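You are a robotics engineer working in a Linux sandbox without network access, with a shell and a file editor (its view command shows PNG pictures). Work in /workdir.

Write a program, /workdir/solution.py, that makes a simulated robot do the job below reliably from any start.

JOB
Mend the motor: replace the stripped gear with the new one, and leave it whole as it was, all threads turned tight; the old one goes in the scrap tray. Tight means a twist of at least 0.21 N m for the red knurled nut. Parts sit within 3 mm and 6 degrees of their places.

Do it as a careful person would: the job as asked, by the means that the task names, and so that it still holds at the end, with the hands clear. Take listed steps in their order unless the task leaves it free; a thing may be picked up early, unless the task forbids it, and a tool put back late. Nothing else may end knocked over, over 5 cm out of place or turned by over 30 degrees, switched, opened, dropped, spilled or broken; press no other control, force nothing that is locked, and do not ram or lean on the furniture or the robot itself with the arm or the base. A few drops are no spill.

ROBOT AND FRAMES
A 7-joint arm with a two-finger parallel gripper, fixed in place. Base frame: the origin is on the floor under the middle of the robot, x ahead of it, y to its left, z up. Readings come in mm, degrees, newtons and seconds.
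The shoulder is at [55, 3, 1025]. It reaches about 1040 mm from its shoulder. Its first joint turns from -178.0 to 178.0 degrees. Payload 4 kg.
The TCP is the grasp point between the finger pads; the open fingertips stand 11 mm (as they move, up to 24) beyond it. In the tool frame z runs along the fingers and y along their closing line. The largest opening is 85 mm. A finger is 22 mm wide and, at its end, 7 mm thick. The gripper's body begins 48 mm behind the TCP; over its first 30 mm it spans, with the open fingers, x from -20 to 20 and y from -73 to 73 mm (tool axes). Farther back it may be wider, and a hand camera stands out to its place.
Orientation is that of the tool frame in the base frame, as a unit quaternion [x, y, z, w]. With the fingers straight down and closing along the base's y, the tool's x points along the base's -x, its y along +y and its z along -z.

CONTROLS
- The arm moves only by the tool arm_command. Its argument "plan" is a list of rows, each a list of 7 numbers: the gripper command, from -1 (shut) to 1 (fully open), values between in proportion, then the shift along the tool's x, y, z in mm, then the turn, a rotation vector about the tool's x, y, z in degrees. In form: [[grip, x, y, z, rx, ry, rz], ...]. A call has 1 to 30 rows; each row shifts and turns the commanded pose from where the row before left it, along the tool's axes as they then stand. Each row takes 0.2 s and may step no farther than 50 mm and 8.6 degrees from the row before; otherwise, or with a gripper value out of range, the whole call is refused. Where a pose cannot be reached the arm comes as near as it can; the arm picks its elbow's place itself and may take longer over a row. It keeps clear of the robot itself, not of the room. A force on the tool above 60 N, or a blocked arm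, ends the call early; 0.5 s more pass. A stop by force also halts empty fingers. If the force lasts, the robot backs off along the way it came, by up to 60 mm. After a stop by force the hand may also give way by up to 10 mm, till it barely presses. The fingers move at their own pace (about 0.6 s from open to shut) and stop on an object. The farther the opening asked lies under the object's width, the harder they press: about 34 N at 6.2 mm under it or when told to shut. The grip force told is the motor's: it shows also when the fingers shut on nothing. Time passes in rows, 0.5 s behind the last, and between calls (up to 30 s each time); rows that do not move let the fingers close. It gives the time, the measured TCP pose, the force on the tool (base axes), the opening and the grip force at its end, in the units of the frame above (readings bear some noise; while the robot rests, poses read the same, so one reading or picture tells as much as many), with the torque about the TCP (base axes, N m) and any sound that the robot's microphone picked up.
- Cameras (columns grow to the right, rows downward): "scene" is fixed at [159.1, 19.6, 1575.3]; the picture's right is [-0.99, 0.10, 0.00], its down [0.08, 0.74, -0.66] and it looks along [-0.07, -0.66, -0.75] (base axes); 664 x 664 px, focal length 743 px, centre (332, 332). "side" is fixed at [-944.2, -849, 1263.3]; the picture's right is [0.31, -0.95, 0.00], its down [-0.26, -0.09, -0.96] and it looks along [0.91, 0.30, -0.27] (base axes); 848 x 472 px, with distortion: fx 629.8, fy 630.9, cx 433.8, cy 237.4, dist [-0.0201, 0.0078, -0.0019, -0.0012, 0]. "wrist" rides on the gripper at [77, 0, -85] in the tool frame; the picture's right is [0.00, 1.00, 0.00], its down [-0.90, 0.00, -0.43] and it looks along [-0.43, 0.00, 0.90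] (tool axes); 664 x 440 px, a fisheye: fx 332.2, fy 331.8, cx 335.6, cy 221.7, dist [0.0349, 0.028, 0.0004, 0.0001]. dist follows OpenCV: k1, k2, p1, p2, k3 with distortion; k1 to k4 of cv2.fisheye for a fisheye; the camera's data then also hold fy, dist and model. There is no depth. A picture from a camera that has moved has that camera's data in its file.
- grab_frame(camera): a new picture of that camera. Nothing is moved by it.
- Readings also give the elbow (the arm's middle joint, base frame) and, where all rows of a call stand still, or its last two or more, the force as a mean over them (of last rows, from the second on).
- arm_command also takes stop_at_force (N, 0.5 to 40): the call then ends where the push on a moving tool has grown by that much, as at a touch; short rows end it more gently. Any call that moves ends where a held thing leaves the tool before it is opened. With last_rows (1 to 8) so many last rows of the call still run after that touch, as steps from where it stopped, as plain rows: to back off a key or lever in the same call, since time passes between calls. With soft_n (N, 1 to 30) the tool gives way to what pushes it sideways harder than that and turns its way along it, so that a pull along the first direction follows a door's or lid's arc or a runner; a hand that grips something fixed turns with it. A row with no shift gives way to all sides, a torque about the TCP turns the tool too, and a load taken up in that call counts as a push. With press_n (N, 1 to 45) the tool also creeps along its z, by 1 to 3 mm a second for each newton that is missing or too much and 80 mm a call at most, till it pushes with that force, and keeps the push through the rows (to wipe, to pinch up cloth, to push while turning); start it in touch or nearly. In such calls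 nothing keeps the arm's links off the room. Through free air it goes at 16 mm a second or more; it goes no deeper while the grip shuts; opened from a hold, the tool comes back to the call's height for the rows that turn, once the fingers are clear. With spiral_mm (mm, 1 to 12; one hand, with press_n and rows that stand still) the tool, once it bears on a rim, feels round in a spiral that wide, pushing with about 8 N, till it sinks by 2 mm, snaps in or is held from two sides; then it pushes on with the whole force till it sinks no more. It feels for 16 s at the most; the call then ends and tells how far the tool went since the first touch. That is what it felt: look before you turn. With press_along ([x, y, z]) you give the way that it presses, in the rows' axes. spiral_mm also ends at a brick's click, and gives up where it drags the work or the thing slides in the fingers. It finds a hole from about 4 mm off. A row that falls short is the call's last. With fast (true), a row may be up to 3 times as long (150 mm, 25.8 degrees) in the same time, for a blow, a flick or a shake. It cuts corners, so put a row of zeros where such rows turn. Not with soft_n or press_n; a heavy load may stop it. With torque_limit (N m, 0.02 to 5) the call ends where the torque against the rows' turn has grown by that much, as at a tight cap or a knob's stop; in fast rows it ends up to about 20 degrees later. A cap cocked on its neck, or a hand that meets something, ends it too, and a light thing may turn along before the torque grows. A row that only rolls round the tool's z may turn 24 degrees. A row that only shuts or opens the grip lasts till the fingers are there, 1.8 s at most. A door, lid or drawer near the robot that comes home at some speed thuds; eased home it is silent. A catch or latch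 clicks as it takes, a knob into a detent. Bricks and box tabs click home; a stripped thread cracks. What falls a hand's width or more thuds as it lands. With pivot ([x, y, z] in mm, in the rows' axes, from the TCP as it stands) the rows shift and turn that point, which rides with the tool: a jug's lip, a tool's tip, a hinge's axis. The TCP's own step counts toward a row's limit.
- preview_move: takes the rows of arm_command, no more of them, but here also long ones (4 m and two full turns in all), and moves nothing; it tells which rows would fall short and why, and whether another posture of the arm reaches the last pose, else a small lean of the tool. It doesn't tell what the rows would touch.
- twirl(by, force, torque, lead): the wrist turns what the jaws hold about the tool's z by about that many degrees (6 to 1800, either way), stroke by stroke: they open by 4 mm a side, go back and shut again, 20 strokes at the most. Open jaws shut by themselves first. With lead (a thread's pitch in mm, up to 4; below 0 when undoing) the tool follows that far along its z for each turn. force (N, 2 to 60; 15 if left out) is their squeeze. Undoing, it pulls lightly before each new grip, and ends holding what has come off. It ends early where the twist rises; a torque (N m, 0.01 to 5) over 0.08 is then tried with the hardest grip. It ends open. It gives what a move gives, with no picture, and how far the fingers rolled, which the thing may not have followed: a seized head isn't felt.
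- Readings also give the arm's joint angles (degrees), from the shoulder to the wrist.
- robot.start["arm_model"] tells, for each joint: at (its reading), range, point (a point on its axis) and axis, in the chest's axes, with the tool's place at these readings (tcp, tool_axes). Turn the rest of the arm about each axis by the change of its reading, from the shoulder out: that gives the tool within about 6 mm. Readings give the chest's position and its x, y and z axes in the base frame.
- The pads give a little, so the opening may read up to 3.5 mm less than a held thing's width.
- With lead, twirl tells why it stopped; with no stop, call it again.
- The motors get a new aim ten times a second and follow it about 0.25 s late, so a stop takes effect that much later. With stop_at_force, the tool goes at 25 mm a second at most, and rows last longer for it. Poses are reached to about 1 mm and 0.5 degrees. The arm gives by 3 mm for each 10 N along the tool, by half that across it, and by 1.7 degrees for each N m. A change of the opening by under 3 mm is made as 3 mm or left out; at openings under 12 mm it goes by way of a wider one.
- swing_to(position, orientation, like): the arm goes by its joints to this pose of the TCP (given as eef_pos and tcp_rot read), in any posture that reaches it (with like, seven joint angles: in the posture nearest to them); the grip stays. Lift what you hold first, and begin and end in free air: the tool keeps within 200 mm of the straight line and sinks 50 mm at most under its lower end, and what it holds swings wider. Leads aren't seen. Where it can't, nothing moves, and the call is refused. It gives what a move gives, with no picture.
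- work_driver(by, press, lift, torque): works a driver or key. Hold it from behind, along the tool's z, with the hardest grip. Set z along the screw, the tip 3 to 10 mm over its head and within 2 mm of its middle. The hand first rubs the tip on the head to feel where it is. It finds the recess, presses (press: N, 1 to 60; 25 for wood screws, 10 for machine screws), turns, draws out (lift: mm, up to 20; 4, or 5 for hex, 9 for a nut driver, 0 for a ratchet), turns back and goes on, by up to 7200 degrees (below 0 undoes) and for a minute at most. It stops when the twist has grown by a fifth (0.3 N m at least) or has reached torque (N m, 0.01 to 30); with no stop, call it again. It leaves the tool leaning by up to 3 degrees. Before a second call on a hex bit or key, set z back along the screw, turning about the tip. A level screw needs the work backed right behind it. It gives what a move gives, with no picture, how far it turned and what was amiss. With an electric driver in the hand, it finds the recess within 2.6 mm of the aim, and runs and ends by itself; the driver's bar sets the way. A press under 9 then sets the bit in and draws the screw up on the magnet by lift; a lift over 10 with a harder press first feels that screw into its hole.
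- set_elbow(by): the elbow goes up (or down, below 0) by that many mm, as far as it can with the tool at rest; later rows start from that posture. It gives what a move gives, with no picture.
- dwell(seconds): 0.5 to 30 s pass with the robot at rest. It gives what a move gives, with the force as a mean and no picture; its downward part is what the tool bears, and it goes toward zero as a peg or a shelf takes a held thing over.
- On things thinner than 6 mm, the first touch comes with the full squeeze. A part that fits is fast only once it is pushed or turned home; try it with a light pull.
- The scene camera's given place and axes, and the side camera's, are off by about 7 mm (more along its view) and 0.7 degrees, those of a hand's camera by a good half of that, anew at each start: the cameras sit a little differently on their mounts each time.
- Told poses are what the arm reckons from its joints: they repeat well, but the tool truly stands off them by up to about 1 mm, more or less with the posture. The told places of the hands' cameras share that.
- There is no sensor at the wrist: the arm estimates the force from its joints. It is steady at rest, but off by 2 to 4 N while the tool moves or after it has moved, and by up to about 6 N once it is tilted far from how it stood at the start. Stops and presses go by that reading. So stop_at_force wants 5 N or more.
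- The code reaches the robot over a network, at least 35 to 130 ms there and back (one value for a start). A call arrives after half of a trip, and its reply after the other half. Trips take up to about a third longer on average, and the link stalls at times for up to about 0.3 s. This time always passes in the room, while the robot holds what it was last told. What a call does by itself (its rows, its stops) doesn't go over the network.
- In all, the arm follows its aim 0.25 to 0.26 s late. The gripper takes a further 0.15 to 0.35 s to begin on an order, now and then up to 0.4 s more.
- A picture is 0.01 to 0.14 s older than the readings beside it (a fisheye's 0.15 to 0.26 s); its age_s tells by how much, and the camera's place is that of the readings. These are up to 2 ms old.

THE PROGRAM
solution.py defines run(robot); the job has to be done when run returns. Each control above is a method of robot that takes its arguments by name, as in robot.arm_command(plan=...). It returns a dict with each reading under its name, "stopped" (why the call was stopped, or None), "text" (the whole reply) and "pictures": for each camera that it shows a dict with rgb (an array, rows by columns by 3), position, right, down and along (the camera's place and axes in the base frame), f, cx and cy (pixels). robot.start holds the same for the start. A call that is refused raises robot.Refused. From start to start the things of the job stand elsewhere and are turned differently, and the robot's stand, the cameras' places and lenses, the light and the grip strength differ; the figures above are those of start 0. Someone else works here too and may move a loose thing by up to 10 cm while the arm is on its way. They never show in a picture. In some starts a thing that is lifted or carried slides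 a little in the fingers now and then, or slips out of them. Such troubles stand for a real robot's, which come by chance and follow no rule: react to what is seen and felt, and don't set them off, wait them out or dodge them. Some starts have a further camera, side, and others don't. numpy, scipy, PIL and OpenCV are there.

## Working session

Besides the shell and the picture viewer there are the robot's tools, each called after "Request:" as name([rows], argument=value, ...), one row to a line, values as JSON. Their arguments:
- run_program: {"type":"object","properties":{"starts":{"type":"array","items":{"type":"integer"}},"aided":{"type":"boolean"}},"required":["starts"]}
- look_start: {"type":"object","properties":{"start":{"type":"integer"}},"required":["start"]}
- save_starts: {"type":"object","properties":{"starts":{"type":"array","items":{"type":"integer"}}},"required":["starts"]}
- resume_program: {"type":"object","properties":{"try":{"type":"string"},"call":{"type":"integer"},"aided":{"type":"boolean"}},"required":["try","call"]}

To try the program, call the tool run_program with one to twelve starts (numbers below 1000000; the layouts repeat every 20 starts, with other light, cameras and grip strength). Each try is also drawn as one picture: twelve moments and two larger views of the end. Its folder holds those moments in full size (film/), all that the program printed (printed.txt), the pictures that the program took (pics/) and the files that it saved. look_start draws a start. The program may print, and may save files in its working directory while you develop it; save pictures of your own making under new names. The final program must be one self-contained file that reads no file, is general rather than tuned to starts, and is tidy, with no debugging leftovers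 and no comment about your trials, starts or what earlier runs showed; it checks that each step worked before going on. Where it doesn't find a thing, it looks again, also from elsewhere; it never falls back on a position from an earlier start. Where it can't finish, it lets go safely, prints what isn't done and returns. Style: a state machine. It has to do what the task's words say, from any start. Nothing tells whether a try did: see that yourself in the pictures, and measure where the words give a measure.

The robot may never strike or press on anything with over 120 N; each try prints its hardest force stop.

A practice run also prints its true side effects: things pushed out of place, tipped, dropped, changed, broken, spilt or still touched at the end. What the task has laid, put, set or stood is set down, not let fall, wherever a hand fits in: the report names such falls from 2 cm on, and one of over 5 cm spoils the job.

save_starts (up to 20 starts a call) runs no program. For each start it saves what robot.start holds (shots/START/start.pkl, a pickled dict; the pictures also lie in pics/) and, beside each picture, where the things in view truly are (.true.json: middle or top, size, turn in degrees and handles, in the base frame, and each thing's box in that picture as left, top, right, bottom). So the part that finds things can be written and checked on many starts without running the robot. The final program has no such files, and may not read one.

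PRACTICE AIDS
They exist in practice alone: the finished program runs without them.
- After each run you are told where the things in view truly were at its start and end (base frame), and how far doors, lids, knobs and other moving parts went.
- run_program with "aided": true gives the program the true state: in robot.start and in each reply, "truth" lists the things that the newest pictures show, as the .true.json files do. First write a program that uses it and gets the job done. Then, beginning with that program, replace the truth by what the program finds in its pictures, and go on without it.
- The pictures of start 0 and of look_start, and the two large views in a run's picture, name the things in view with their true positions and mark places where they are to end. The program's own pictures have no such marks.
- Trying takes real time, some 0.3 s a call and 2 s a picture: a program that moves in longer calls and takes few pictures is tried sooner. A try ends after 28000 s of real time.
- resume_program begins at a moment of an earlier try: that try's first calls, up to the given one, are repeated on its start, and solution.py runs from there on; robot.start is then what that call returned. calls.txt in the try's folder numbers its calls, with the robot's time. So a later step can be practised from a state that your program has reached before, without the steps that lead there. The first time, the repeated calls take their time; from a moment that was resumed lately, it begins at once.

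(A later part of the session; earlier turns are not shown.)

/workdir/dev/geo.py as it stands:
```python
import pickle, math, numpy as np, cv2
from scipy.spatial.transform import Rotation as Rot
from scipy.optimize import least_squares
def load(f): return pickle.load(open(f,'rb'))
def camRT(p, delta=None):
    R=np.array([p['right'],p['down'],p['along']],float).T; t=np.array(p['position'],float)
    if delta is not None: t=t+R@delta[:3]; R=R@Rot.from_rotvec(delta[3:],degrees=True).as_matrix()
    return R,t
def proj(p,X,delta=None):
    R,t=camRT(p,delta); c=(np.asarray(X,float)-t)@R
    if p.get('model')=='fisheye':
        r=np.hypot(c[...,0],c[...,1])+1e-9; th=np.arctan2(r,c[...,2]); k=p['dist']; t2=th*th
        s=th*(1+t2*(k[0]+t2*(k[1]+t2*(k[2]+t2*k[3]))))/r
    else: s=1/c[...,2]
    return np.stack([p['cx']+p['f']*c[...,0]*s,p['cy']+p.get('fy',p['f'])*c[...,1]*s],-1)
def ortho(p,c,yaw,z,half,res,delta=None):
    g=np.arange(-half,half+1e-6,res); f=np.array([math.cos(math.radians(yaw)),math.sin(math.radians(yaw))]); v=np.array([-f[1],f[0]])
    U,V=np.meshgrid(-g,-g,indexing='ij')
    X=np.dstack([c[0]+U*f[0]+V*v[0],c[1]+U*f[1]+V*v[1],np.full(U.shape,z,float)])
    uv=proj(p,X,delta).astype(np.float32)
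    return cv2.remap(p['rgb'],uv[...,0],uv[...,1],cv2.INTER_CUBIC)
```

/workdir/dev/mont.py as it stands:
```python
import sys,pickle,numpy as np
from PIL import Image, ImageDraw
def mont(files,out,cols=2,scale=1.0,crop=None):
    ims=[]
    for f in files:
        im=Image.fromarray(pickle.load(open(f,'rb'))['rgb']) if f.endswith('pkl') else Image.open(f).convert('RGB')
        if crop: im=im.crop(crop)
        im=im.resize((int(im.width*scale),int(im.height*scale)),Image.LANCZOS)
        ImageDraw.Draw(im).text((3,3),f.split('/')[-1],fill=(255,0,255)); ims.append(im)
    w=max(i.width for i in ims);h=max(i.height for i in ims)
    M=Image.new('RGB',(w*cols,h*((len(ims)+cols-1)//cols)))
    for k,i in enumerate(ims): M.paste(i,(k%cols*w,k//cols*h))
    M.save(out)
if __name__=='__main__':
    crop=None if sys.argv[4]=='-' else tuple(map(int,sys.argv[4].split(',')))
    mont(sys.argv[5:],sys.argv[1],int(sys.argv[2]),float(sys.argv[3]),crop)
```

```bash
cd /workdir; ls runs/006_start14; python dev/mont.py /tmp/m1.png 2 1.0 - runs/006_start14/s0.pkl runs/006_start14/s1.pkl runs/006_start14/s2.pkl runs/006_start14/s3.pkl runs/006_start14/s4.pkl runs/006_start14/nut_off.pkl; cat /tmp/t.py
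```

```text
calls.txt
end.pkl
film
film.png
log.txt
new_done.pkl
new_got.pkl
new_hover.pkl
new_seen.pkl
nut_down.pkl
nut_got.pkl
nut_hover.pkl
nut_off.pkl
nut_parked.pkl
nut_part.pkl
nut_seen.pkl
old_off.pkl
old_on.pkl
pics
plt_done.pkl
plt_down.pkl
plt_got.pkl
plt_hover.pkl
plt_off.pkl
plt_on.pkl
plt_parked.pkl
plt_seen.pkl
printed.txt
s0.pkl
s1.pkl
s2.pkl
s3.pkl
s4.pkl
slv_done.pkl
slv_down.pkl
slv_got.pkl
slv_hover.pkl
slv_off.pkl
slv_on.pkl
slv_parked.pkl
slv_seen.pkl
solution.py
tray.pkl
import sys; sys.path.insert(0,'dev')
from geo import *
from PIL import Image
def frame(yaw):
    f=np.array([math.cos(math.radians(yaw)),math.sin(math.radians(yaw)),0]); return f,np.array([-f[1],f[0],0])
tiles=[]
for run,c,names in (('005_start13',(249.6,-503),'c00 c01 c02 c03 c04 c13 c14 c18 c22 c23 c26 c27'),('005_start6',(214.2,-609),'c00 c01 c02 c03 c04 c13 c14 c18 c22 c23 c26 c27'),('002_start12',(284.9,-397),'a0 a1 a2 a4 a5 a6')):
    P=[load(f'runs/{run}/{n}.pkl') for n in names.split()]
    x=np.array([0,0,0,0,0,0,c[0],c[1],135,54,59,750.]); 
    def bolts(x):
        f,v=frame(x[8]); return [np.array([x[6],x[7],x[11]])+a*x[9]*f+b*x[10]*v for a in (1,-1) for b in (1,-1)]
    for it,half in enumerate((18,12,10)):
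        obs=[]
        for p in P:
            for i,B in enumerate(bolts(x)):
                o=ortho(p,B,135,B[2],half+4,0.25,x[:6]).astype(np.float32)
                blue=(o[...,2]-o[...,0])/(o.sum(2)+20)
                k=np.zeros((73,73),np.float32); cv2.circle(k,(36,36),20,1,-1); m=np.zeros_like(k); cv2.circle(m,(36,36),34,1,-1)
                r=cv2.matchTemplate(-blue,k,cv2.TM_CCOEFF_NORMED,mask=m); r=np.nan_to_num(r,posinf=0)
                _,s,_,l=cv2.minMaxLoc(r); h=(r.shape[0]-1)/2
                f,v=frame(135); X=B-(l[1]-h)*.25*f-(l[0]-h)*.25*v
                if s>0.78: obs.append((p,i,proj(p,X,x[:6])))
        def res(x):
            B=bolts(x); return np.concatenate([proj(p,B[i],x[:6])-uv for p,i,uv in obs]+[x[:3]/8,x[3:6]/1])
        r=least_squares(res,x,loss='soft_l1',f_scale=0.5); x=r.x
    print(run,len(obs),np.round(x,2),np.round(np.median(abs(r.fun)),2)); print(np.round(r.fun[:-6].reshape(-1,2).T,1))
    np.save(f'/tmp/cal_{run}.npy',x)
```

View /tmp/m1.png

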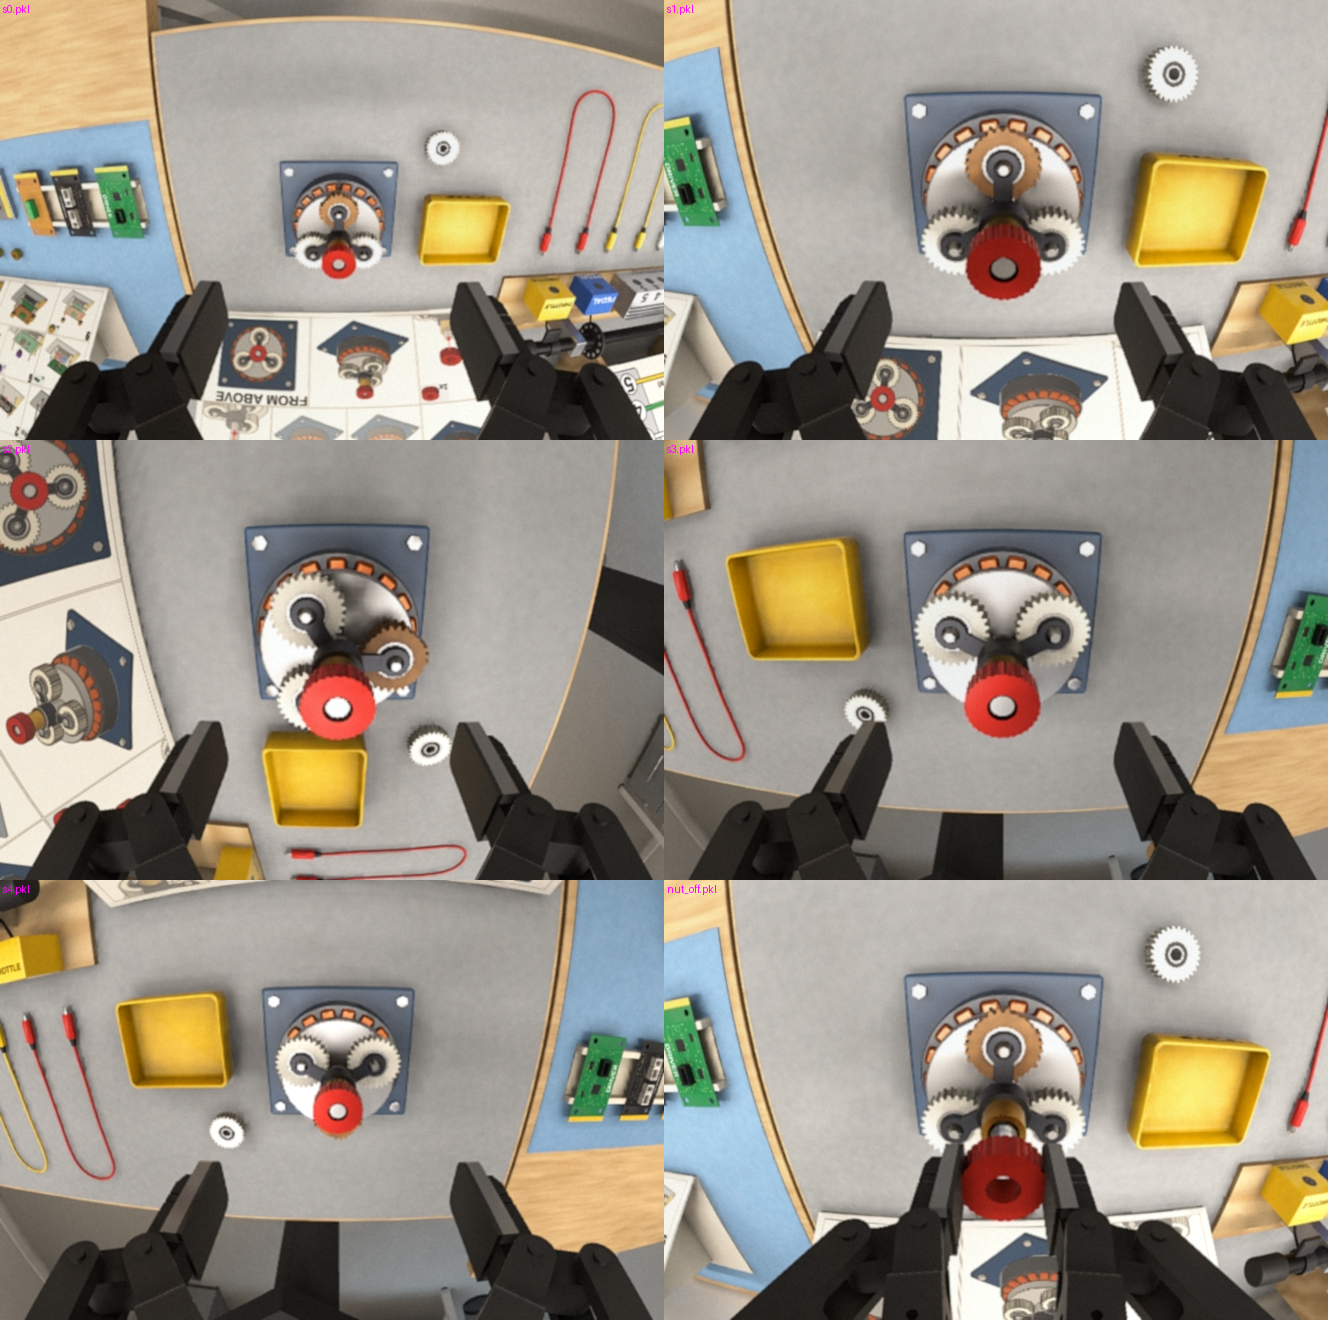

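```bash
cd /workdir; R=runs/006_start14; python dev/mont.py /tmp/m1.png 4 1.4 200,100,470,400 $R/nut_parked.pkl $R/nut_seen.pkl $R/nut_got.pkl $R/nut_hover.pkl $R/slv_parked.pkl $R/slv_on.pkl $R/slv_got.pkl $R/slv_hover.pkl $R/plt_parked.pkl $R/plt_on.pkl $R/plt_got.pkl $R/plt_hover.pkl; python dev/mont.py /tmp/m2.png 4 1.4 200,100,470,400 $R/old_on.pkl $R/old_off.pkl $R/tray.pkl $R/new_seen.pkl $R/new_got.pkl $R/new_hover.pkl $R/new_done.pkl $R/plt_done.pkl $R/slv_done.pkl $R/nut_part.pkl $R/end.pkl $R/plt_off.pkl
```

```text
(no output)
```

View /tmp/m1.png

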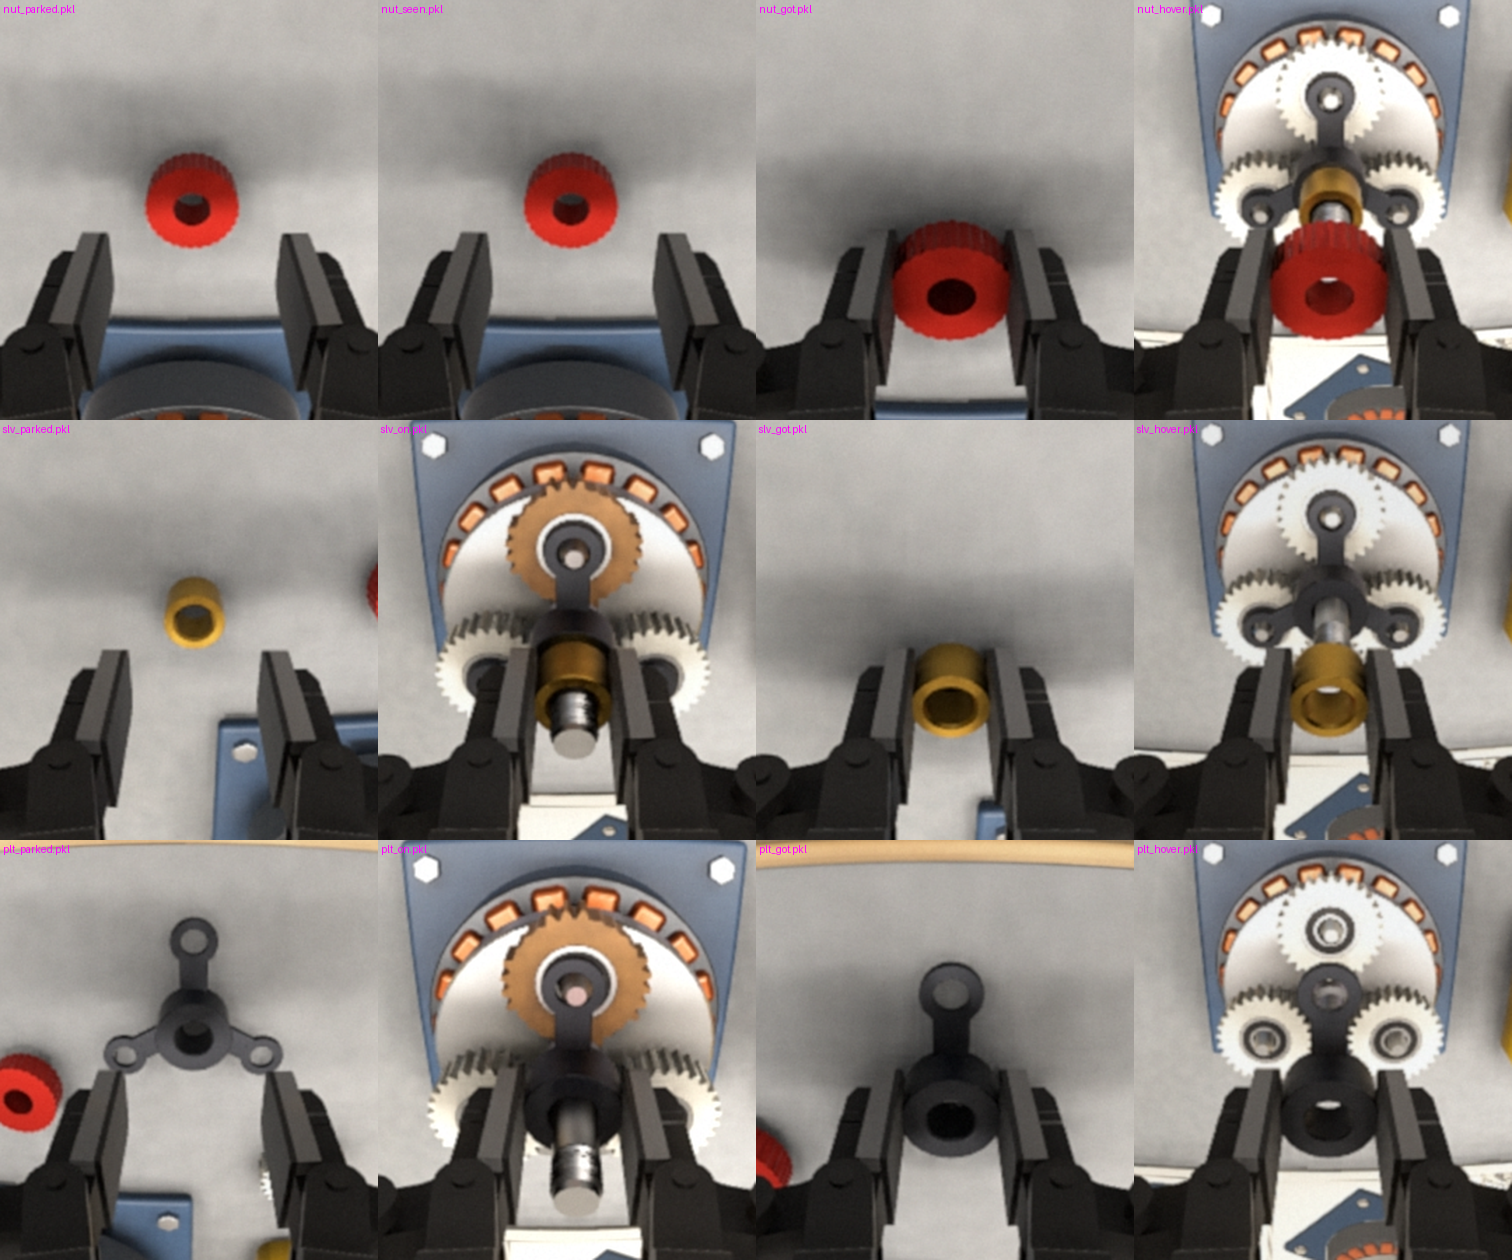

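View /tmp/m2.png

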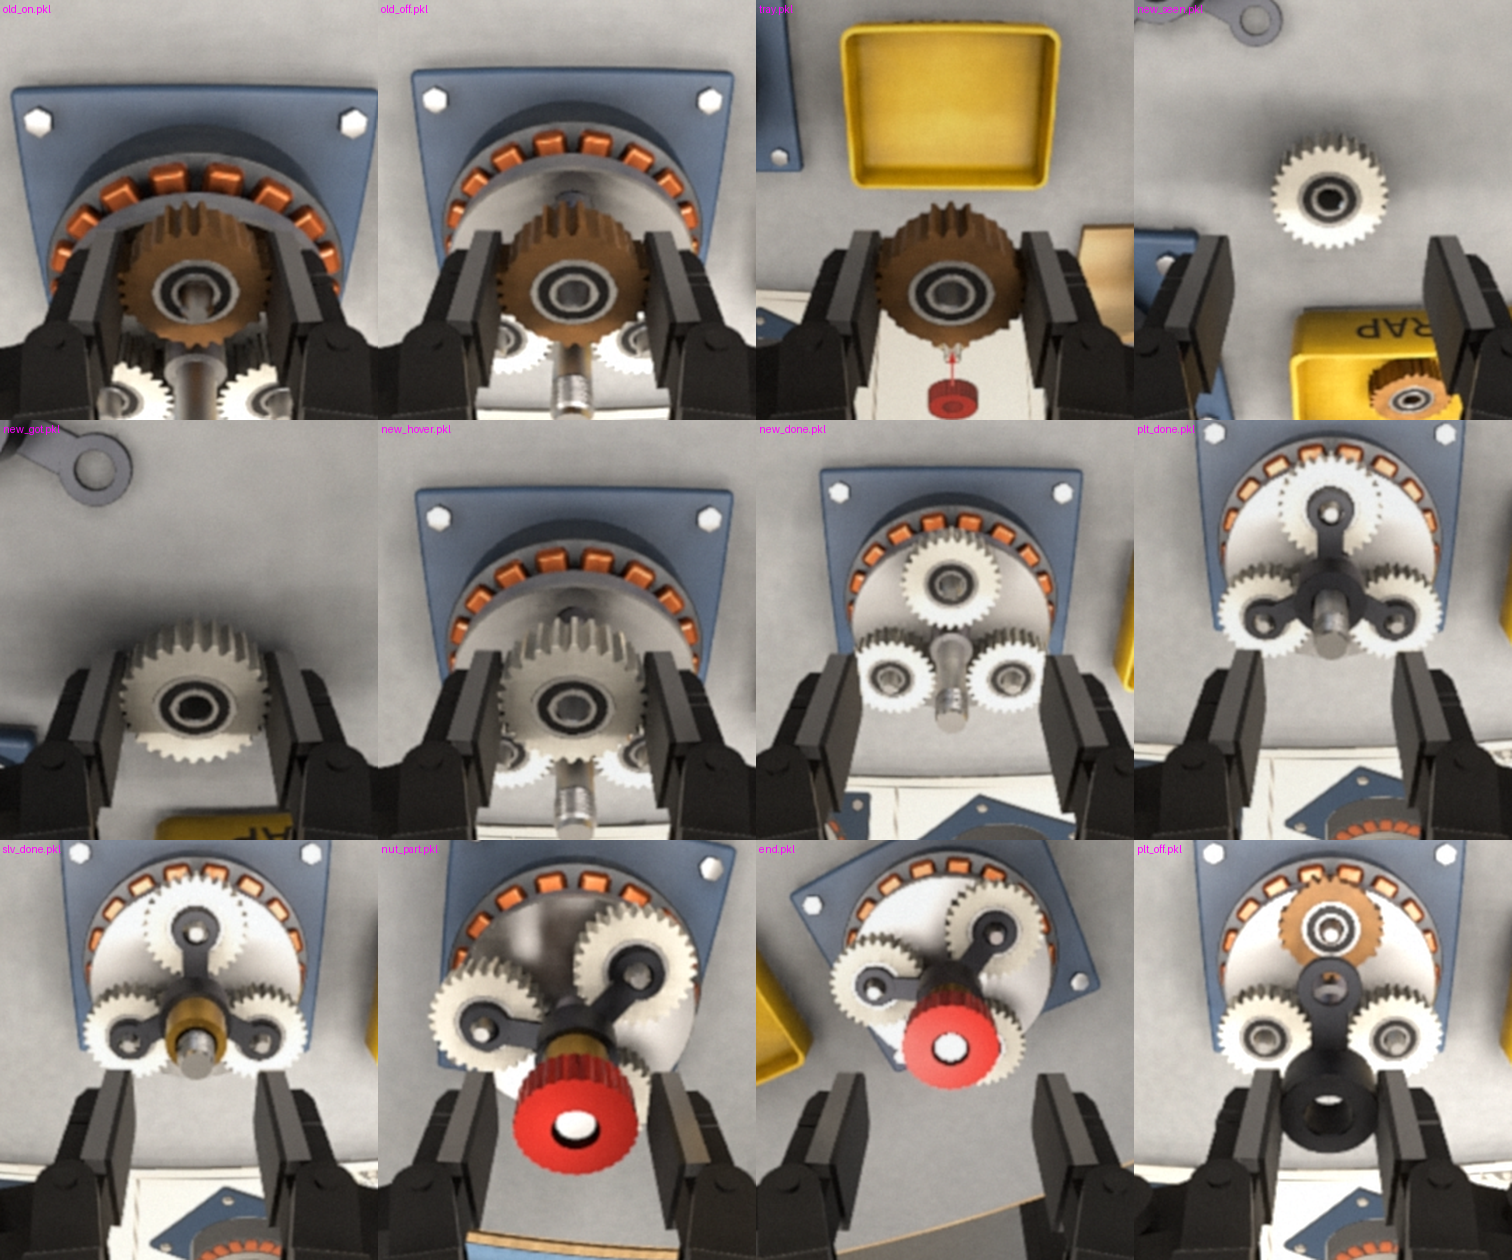

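```bash
cd /workdir; grep -n -A32 'SNAP nut_got' runs/006_start14/log.txt | cut -c1-210; tail -8 runs/006_start14/log.txt | cut -c1-400; python - <<'E'
import pickle,json,numpy as np,math
for s in range(20):
    d=pickle.load(open(f'shots/{s}/start.pkl','rb'))
    t=json.load(open(f'shots/{s}/pics/000_scene.true.json')); t=t['things'] if isinstance(t,dict) else t
    g={x['name']:x for x in t}
    n=g['red knurled nut']; 
    print(s,d['eef_pos'],round(d['joint angles'][6]),list(d['pictures']),n['centre'],n['yaw'],g.get('scrap tray',{}).get('top'),g.get('new gear',{}).get('centre'))
print([ (j['range']) for j in d['arm_model']['joints']] if 'joints' in d['arm_model'] else d['arm_model'])
print([(x['name'],x.get('size')) for x in t])
E
```

```text
181:211 SNAP nut_got [334.3, -446.1, 766.0] [('red knurled nut', [335.0, -447.0, 750.0], 180.0, 1)]
182-212 lift 301.9 [333.4, -446.0, 915.4] e [-0.7, 0.1, 0.4] F [3.3, 0.7, -1.3] Tz -0.09 w 30.4 32.5 j 66 -132  HELD [-1.1, -0.3, 16.4] yaw 180 tilt 1
183-213 go 303.3 [426.1, -538.4, 914.6] e [0.1, -0.4, -0.4] F [2.5, -0.1, -0.4] Tz -0.01 w 30.4 33.1 j 60 -148  HELD [-1.7, -0.5, 15.6] yaw 180 tilt 1
184-214 go 304.1 [426.2, -537.8, 898.1] e [0.2, 0.2, 0.1] F [3.8, -0.3, -1.8] Tz -0.05 w 30.4 32.9 j 60 -148  HELD [-2.0, -1.0, 16.1] yaw 180 tilt 1
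185-216 SNAP nut_hover [425.9, -537.8, 897.6] [('red knurled nut', [426.0, -539.0, 882.0], 180.0, 1)]
186-217 roll 310.1 [425.9, -538.2, 896.4] e [-0.1, -0.2, -1.6] F [3.3, -0.3, -0.9] Tz 0.12 w 30.4 32.9 j -53 90  HELD [-2.6, -0.5, 12.4] yaw 99 tilt 0
187-218 settle 311.0 [425.9, -538.2, 896.9] e [-0.1, -0.2, 0.9] F [3.1, 0.3, -0.9] Tz 0.06 w 30.4 32.7 j -53 90  HELD [-2.6, -0.5, 11.9] yaw 99 tilt 0
188-219 settle 311.8 [426.0, -538.0, 895.7] e [0.0, 0.0, -0.3] F [2.7, 0.0, -0.6] Tz 0.09 w 30.4 32.8 j -53 90  HELD [-2.8, -0.5, 12.7] yaw 99 tilt 0
189-220 insert 314.0 [426.0, -538.3, 884.9] e [0.0, -0.3, 4.9] F [3.2, -1.6, 2.6] Tz 0.06 w 30.4 32.6 j -53 90 stopped in row 8: the force on the tool changed by HELD [-2.5, -0.6, 11.9] yaw 99 tilt 0
190-221 go 314.8 [426.1, -538.2, 884.9] e [0.1, -0.2, 2.5] F [2.9, -1.1, 5.1] Tz 0.07 w 30.4 32.8 j -53 90  HELD [-2.7, -0.7, 12.9] yaw 99 tilt 0
191-222 stroke 319.2 [425.5, -537.8, 880.8] e [-0.5, 0.2, -0.4] F [-1.6, -0.3, 0.6] Tz -0.05 w 30.4 32.2 j 53 -109  HELD [-0.5, -0.1, 11.8] yaw -140 tilt 0
192-223 back 324.0 [426.0, -537.6, 881.2] e [0.0, 0.4, -0.0] F [3.8, 0.6, -0.8] Tz 0.04 w 42.2 0.0 j -58 88  HELD [-0.3, 0.2, 12.2] yaw -141 tilt 0
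193-224 stroke 328.8 [427.1, -538.1, 879.7] e [1.1, -0.1, -0.4] F [5.5, -1.6, -1.1] Tz 0.0 w 30.4 33.1 j 54 -109  HELD [1.2, 0.0, 12.7] yaw -20 tilt 0
194-225 pull 330.0 [427.1, -538.1, 879.7] e [1.1, -0.1, -7.9] F [7.2, -4.4, -11.9] Tz 0.0 w 30.4 33.0 j 54 -109  HELD [1.2, 0.0, 12.7] yaw -20 tilt 0
195-226 unpull 330.8 [427.1, -538.1, 879.7] e [1.1, -0.1, -2.4] F [6.0, -2.3, -3.7] Tz -0.01 w 30.4 32.9 j 54 -109  HELD [1.2, 0.0, 12.7] yaw -20 tilt 0
196-227 back 336.0 [426.1, -538.3, 882.2] e [0.1, -0.3, 0.1] F [3.2, -1.3, 0.0] Tz 0.1 w 42.2 0.1 j -53 90  HELD [0.2, -0.3, 15.2] yaw -20 tilt 0
197-228 stroke 340.8 [427.5, -538.2, 880.8] e [1.5, -0.2, -0.1] F [5.3, 0.2, 0.0] Tz -0.01 w 30.4 32.7 j 52 -109  HELD [1.6, 0.1, 14.8] yaw 101 tilt 0
198-229 back 345.6 [425.6, -538.4, 880.8] e [-0.4, -0.4, -0.1] F [1.6, -0.5, -1.0] Tz 0.0 w 42.2 0.1 j -58 88  HELD [0.6, 0.1, 14.8] yaw 100 tilt 0
199-230 stroke 350.5 [427.0, -538.2, 880.2] e [1.0, -0.2, 0.4] F [6.2, -1.8, 0.4] Tz 0.14 w 30.4 32.6 j 55 -108  HELD [1.1, 0.1, 15.2] yaw -139 tilt 0
200-231 back 355.2 [426.0, -538.1, 880.7] e [0.0, -0.1, 0.9] F [2.1, -0.5, -0.1] Tz -0.07 w 42.2 0.1 j -53 90  HELD [0.1, -0.1, 15.7] yaw -139 tilt 0
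201-232 stroke 360.1 [427.4, -538.1, 879.1] e [1.4, -0.1, 0.5] F [5.7, 1.5, 0.6] Tz 0.07 w 30.4 32.5 j 53 -109  HELD [1.5, -0.0, 15.1] yaw -19 tilt 0
202-233 back 364.8 [426.5, -537.5, 879.4] e [0.5, 0.5, 0.8] F [2.2, -2.1, 1.0] Tz -0.02 w 42.2 0.0 j -58 88  HELD [-0.7, -0.1, 15.4] yaw -19 tilt 0
203-234 stroke 369.7 [426.8, -537.9, 878.4] e [0.8, 0.1, 1.0] F [5.1, 1.2, 0.4] Tz 0.03 w 30.4 32.5 j 54 -108  HELD [0.9, -0.1, 15.4] yaw 102 tilt 0
204-235 back 374.6 [426.3, -537.9, 878.0] e [0.3, 0.1, 0.6] F [1.5, -0.9, -0.4] Tz 0.06 w 42.2 0.0 j -53 89  HELD [-0.2, -0.2, 15.0] yaw 102 tilt 0
205-236 stroke 379.8 [427.2, -538.0, 876.6] e [1.2, 0.0, 0.3] F [4.6, -2.2, -0.4] Tz -0.02 w 30.7 33.0 j 53 -109  HELD [1.3, -0.1, 14.6] yaw -138 tilt 0
206-237 back 384.6 [425.9, -538.0, 877.3] e [-0.1, 0.0, 1.0] F [1.6, -1.0, -1.0] Tz 0.03 w 42.2 0.1 j -58 88  HELD [0.1, 0.1, 15.3] yaw -139 tilt 0
207-238 stroke 389.5 [427.1, -538.1, 876.0] e [1.1, -0.1, 0.9] F [4.7, 0.7, 1.7] Tz -0.02 w 30.7 32.7 j 55 -108  HELD [1.2, 0.1, 16.0] yaw -18 tilt 0
208-239 back 394.4 [426.0, -538.0, 876.6] e [0.0, 0.0, 1.5] F [1.5, 0.6, -0.6] Tz 0.07 w 42.2 0.0 j -53 90  HELD [0.0, 0.0, 16.6] yaw -18 tilt 0
209-241 SNAP nut_part [426.2, -537.8, 876.3] [('red knurled nut', [426.0, -538.0, 860.0], -18.0, 0)]
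210-241 twirl 424.6 [426.9, -538.1, 874.7] e [0.0, 0.0, 0.0] F [1.7, 1.5, 0.2] Tz 0.03 w 46.4 0.1 j -16 -22 the twist at the wrist rose to the torque asked fo HELD [-0.4, 0.9, 15.7] yaw 34 tilt 0
211-['fingers rolled: 283.0', 'strokes: 4', 'stopped: the twist at the wrist rose to the torque asked for']
212-242  425.4 [427.2, -538.1, 913.8] e [0.4, 0.1, -0.9] F [1.1, -0.8, -0.5] Tz 0.01 w 46.4 0.1 j -16 -21  HELD [-0.4, 1.3, 54.8] yaw 34 tilt 0
213-244 SNAP end [426.9, -537.9, 915.2] [('red knurled nut', [426.0, -538.0, 859.0], 34.0, 0), ('brass axle sleeve', [426.0, -538.0, 844.0], -135.0, 0), ('black retaining plate', [421.0, -533.0, 828.0], -135.0,
237 back 384.6 [425.9, -538.0, 877.3] e [-0.1, 0.0, 1.0] F [1.6, -1.0, -1.0] Tz 0.03 w 42.2 0.1 j -58 88  HELD [0.1, 0.1, 15.3] yaw -139 tilt 0
238 stroke 389.5 [427.1, -538.1, 876.0] e [1.1, -0.1, 0.9] F [4.7, 0.7, 1.7] Tz -0.02 w 30.7 32.7 j 55 -108  HELD [1.2, 0.1, 16.0] yaw -18 tilt 0
239 back 394.4 [426.0, -538.0, 876.6] e [0.0, 0.0, 1.5] F [1.5, 0.6, -0.6] Tz 0.07 w 42.2 0.0 j -53 90  HELD [0.0, 0.0, 16.6] yaw -18 tilt 0
241 SNAP nut_part [426.2, -537.8, 876.3] [('red knurled nut', [426.0, -538.0, 860.0], -18.0, 0)]
241 twirl 424.6 [426.9, -538.1, 874.7] e [0.0, 0.0, 0.0] F [1.7, 1.5, 0.2] Tz 0.03 w 46.4 0.1 j -16 -22 the twist at the wrist rose to the torque asked fo HELD [-0.4, 0.9, 15.7] yaw 34 tilt 0
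['fingers rolled: 283.0', 'strokes: 4', 'stopped: the twist at the wrist rose to the torque asked for']
242  425.4 [427.2, -538.1, 913.8] e [0.4, 0.1, -0.9] F [1.1, -0.8, -0.5] Tz 0.01 w 46.4 0.1 j -16 -21  HELD [-0.4, 1.3, 54.8] yaw 34 tilt 0
244 SNAP end [426.9, -537.9, 915.2] [('red knurled nut', [426.0, -538.0, 859.0], 34.0, 0), ('brass axle sleeve', [426.0, -538.0, 844.0], -135.0, 0), ('black retaining plate', [421.0, -533.0, 828.0], -135.0, 0), ('new gear', [404.0, -517.0, 812.0], 165.0, 0)]
0 [-151.5, -344.3, 1102.9] -58 ['scene', 'wrist', 'side'] [179.0, -574.0, 859.0] -135.0 None [132.0, -686.0, 748.0]
1 [88.5, -451.5, 1064.1] -86 ['scene', 'wrist', 'side'] [249.0, -644.0, 859.0] -135.0 None [271.0, -786.0, 748.0]
2 [232.0, -353.3, 1063.1] -115 ['scene', 'wrist', 'side'] [250.0, -573.0, 859.0] -135.0 None [340.0, -610.0, 748.0]
3 [-118.8, -357.2, 1145.6] -59 ['scene', 'wrist', 'side'] [285.0, -538.0, 859.0] -135.0 [124.0, -489.0, 746.0] [156.0, -637.0, 748.0]
4 [232.3, -295.9, 1130.2] -120 ['scene', 'wrist', 'side'] [249.0, -644.0, 859.0] -135.0 [377.0, -545.0, 746.0] [189.0, -762.0, 748.0]
5 [239.2, -392.8, 1081.1] -114 ['scene', 'wrist', 'side'] [249.0, -574.0, 859.0] -135.0 None [270.0, -415.0, 748.0]
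6 [30.5, -374.5, 1153.8] -81 ['scene', 'wrist', 'side'] [214.0, -609.0, 859.0] -135.0 [342.0, -510.0, 746.0] [84.0, -670.0, 748.0]
7 [42.2, -373.9, 1137.8] -87 ['scene', 'wrist', 'side'] [285.0, -609.0, 859.0] -135.0 [412.0, -510.0, 746.0] [246.0, -792.0, 748.0]
8 [422.0, 183.0, 1062.0] 141 ['scene', 'wrist', 'side'] [632.0, -229.0, 859.0] -90.0 [652.0, -69.0, 746.0] [675.0, -378.0, 748.0]
9 [449.6, -97.2, 1059.1] -129 ['scene', 'wrist', 'side'] [582.0, -279.0, 859.0] -90.0 None [500.0, -391.0, 748.0]
10 [-101.4, -362.0, 1080.3] -66 ['scene', 'wrist', 'side'] [214.0, -609.0, 859.0] -135.0 [342.0, -510.0, 746.0] [36.0, -575.0, 748.0]
11 [56.5, -371.9, 1142.0] -89 ['scene', 'wrist', 'side'] [285.0, -609.0, 859.0] -135.0 [412.0, -510.0, 746.0] [341.0, -722.0, 748.0]
12 [311.1, -338.4, 1087.6] -125 ['scene', 'wrist', 'side'] [285.0, -397.0, 859.0] -135.0 None [86.0, -463.0, 748.0]
13 [143.2, -436.4, 1073.1] -94 ['scene', 'wrist', 'side'] [250.0, -503.0, 859.0] -135.0 None [129.0, -604.0, 748.0]
14 [145.1, -436.7, 1048.1] -100 ['scene', 'wrist', 'side'] [426.0, -538.0, 859.0] -135.0 [554.0, -439.0, 746.0] [451.0, -393.0, 748.0]
15 [418.6, -190.5, 1116.7] -145 ['scene', 'wrist', 'side'] [285.0, -538.0, 859.0] -135.0 None [388.0, -615.0, 748.0]
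16 [215.1, -308.9, 1114.2] -116 ['scene', 'wrist', 'side'] [214.0, -538.0, 859.0] -135.0 None [262.0, -618.0, 748.0]
17 [111.5, -359.5, 1092.9] -98 ['scene', 'wrist', 'side'] [250.0, -573.0, 859.0] -135.0 None [216.0, -731.0, 748.0]
18 [11.5, -376.2, 1088.0] -82 ['scene', 'wrist', 'side'] [214.0, -609.0, 859.0] -135.0 [342.0, -510.0, 746.0] [106.0, -709.0, 748.0]
19 [57.5, -371.7, 1076.5] -89 ['scene', 'wrist', 'side'] [320.0, -503.0, 859.0] -135.0 [448.0, -404.0, 746.0] [177.0, -544.0, 748.0]
{'at': [-89.69, 8.58, 1.02, 91.45, -0.13, 80.1, -89.38], 'range': [[-175.0, 175.0], [-126.0, 126.0], [-175.0, 175.0], [2.0, 145.0], [-175.0, 175.0], [-117.0, 117.0], [-175.0, 175.0]], 'point': [[60.0, 0.0, -128.4], [54.6, 0.0, 0.0], [48.4, -31.4, 208.0], [55.0, -62.9, 416.0], [58.7, -268.2, 379.7], [57.6, -372.5, 361.3], [57.7, -372.2, 193.8]], 'axis': [[0.0, 0.0, 1.0], [1.0, 0.0054, 0.0], [-0.0008, 0.1492, -0.9888], [0.9999, -0.0122, -0.0026], [0.0124, 0.9847, 0.1741], [0.9999, -0.0126, -0.0003], [0.0003, -0.0022, 1.0]], 'slides': [False, False, False, False, False, False, False], 'tcp': [57.7, -371.8, 51.8], 'tool_axes': [[-1.0, 0.0018, 0.0003], [0.0018, 1.0, 0.0022], [-0.0003, 0.0022, -1.0]]}
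[('new gear', [40.0, 40.0, 13.0]), ('gear', [40.0, 40.0, 13.0]), ('gear', [40.0, 40.0, 13.0]), ('black retaining plate', [71.0, 63.0, 16.0]), ('brass axle sleeve', [21.0, 20.0, 16.0]), ('red knurled nut', [32.0, 32.0, 15.0]), ('stripped gear', [40.0, 40.0, 13.0]), ('scrap tray', [104.0, 84.0])]
```

```bash
cd /workdir; python dev/mont.py /tmp/m1.png 5 0.5 - $(for s in $(seq 0 19); do echo shots/$s/pics/000_scene.png; done); python dev/mont.py /tmp/m2.png 4 0.6 - $(for s in $(seq 0 19); do echo shots/$s/pics/000_wrist.png; done)
```

```text
(no output)
```

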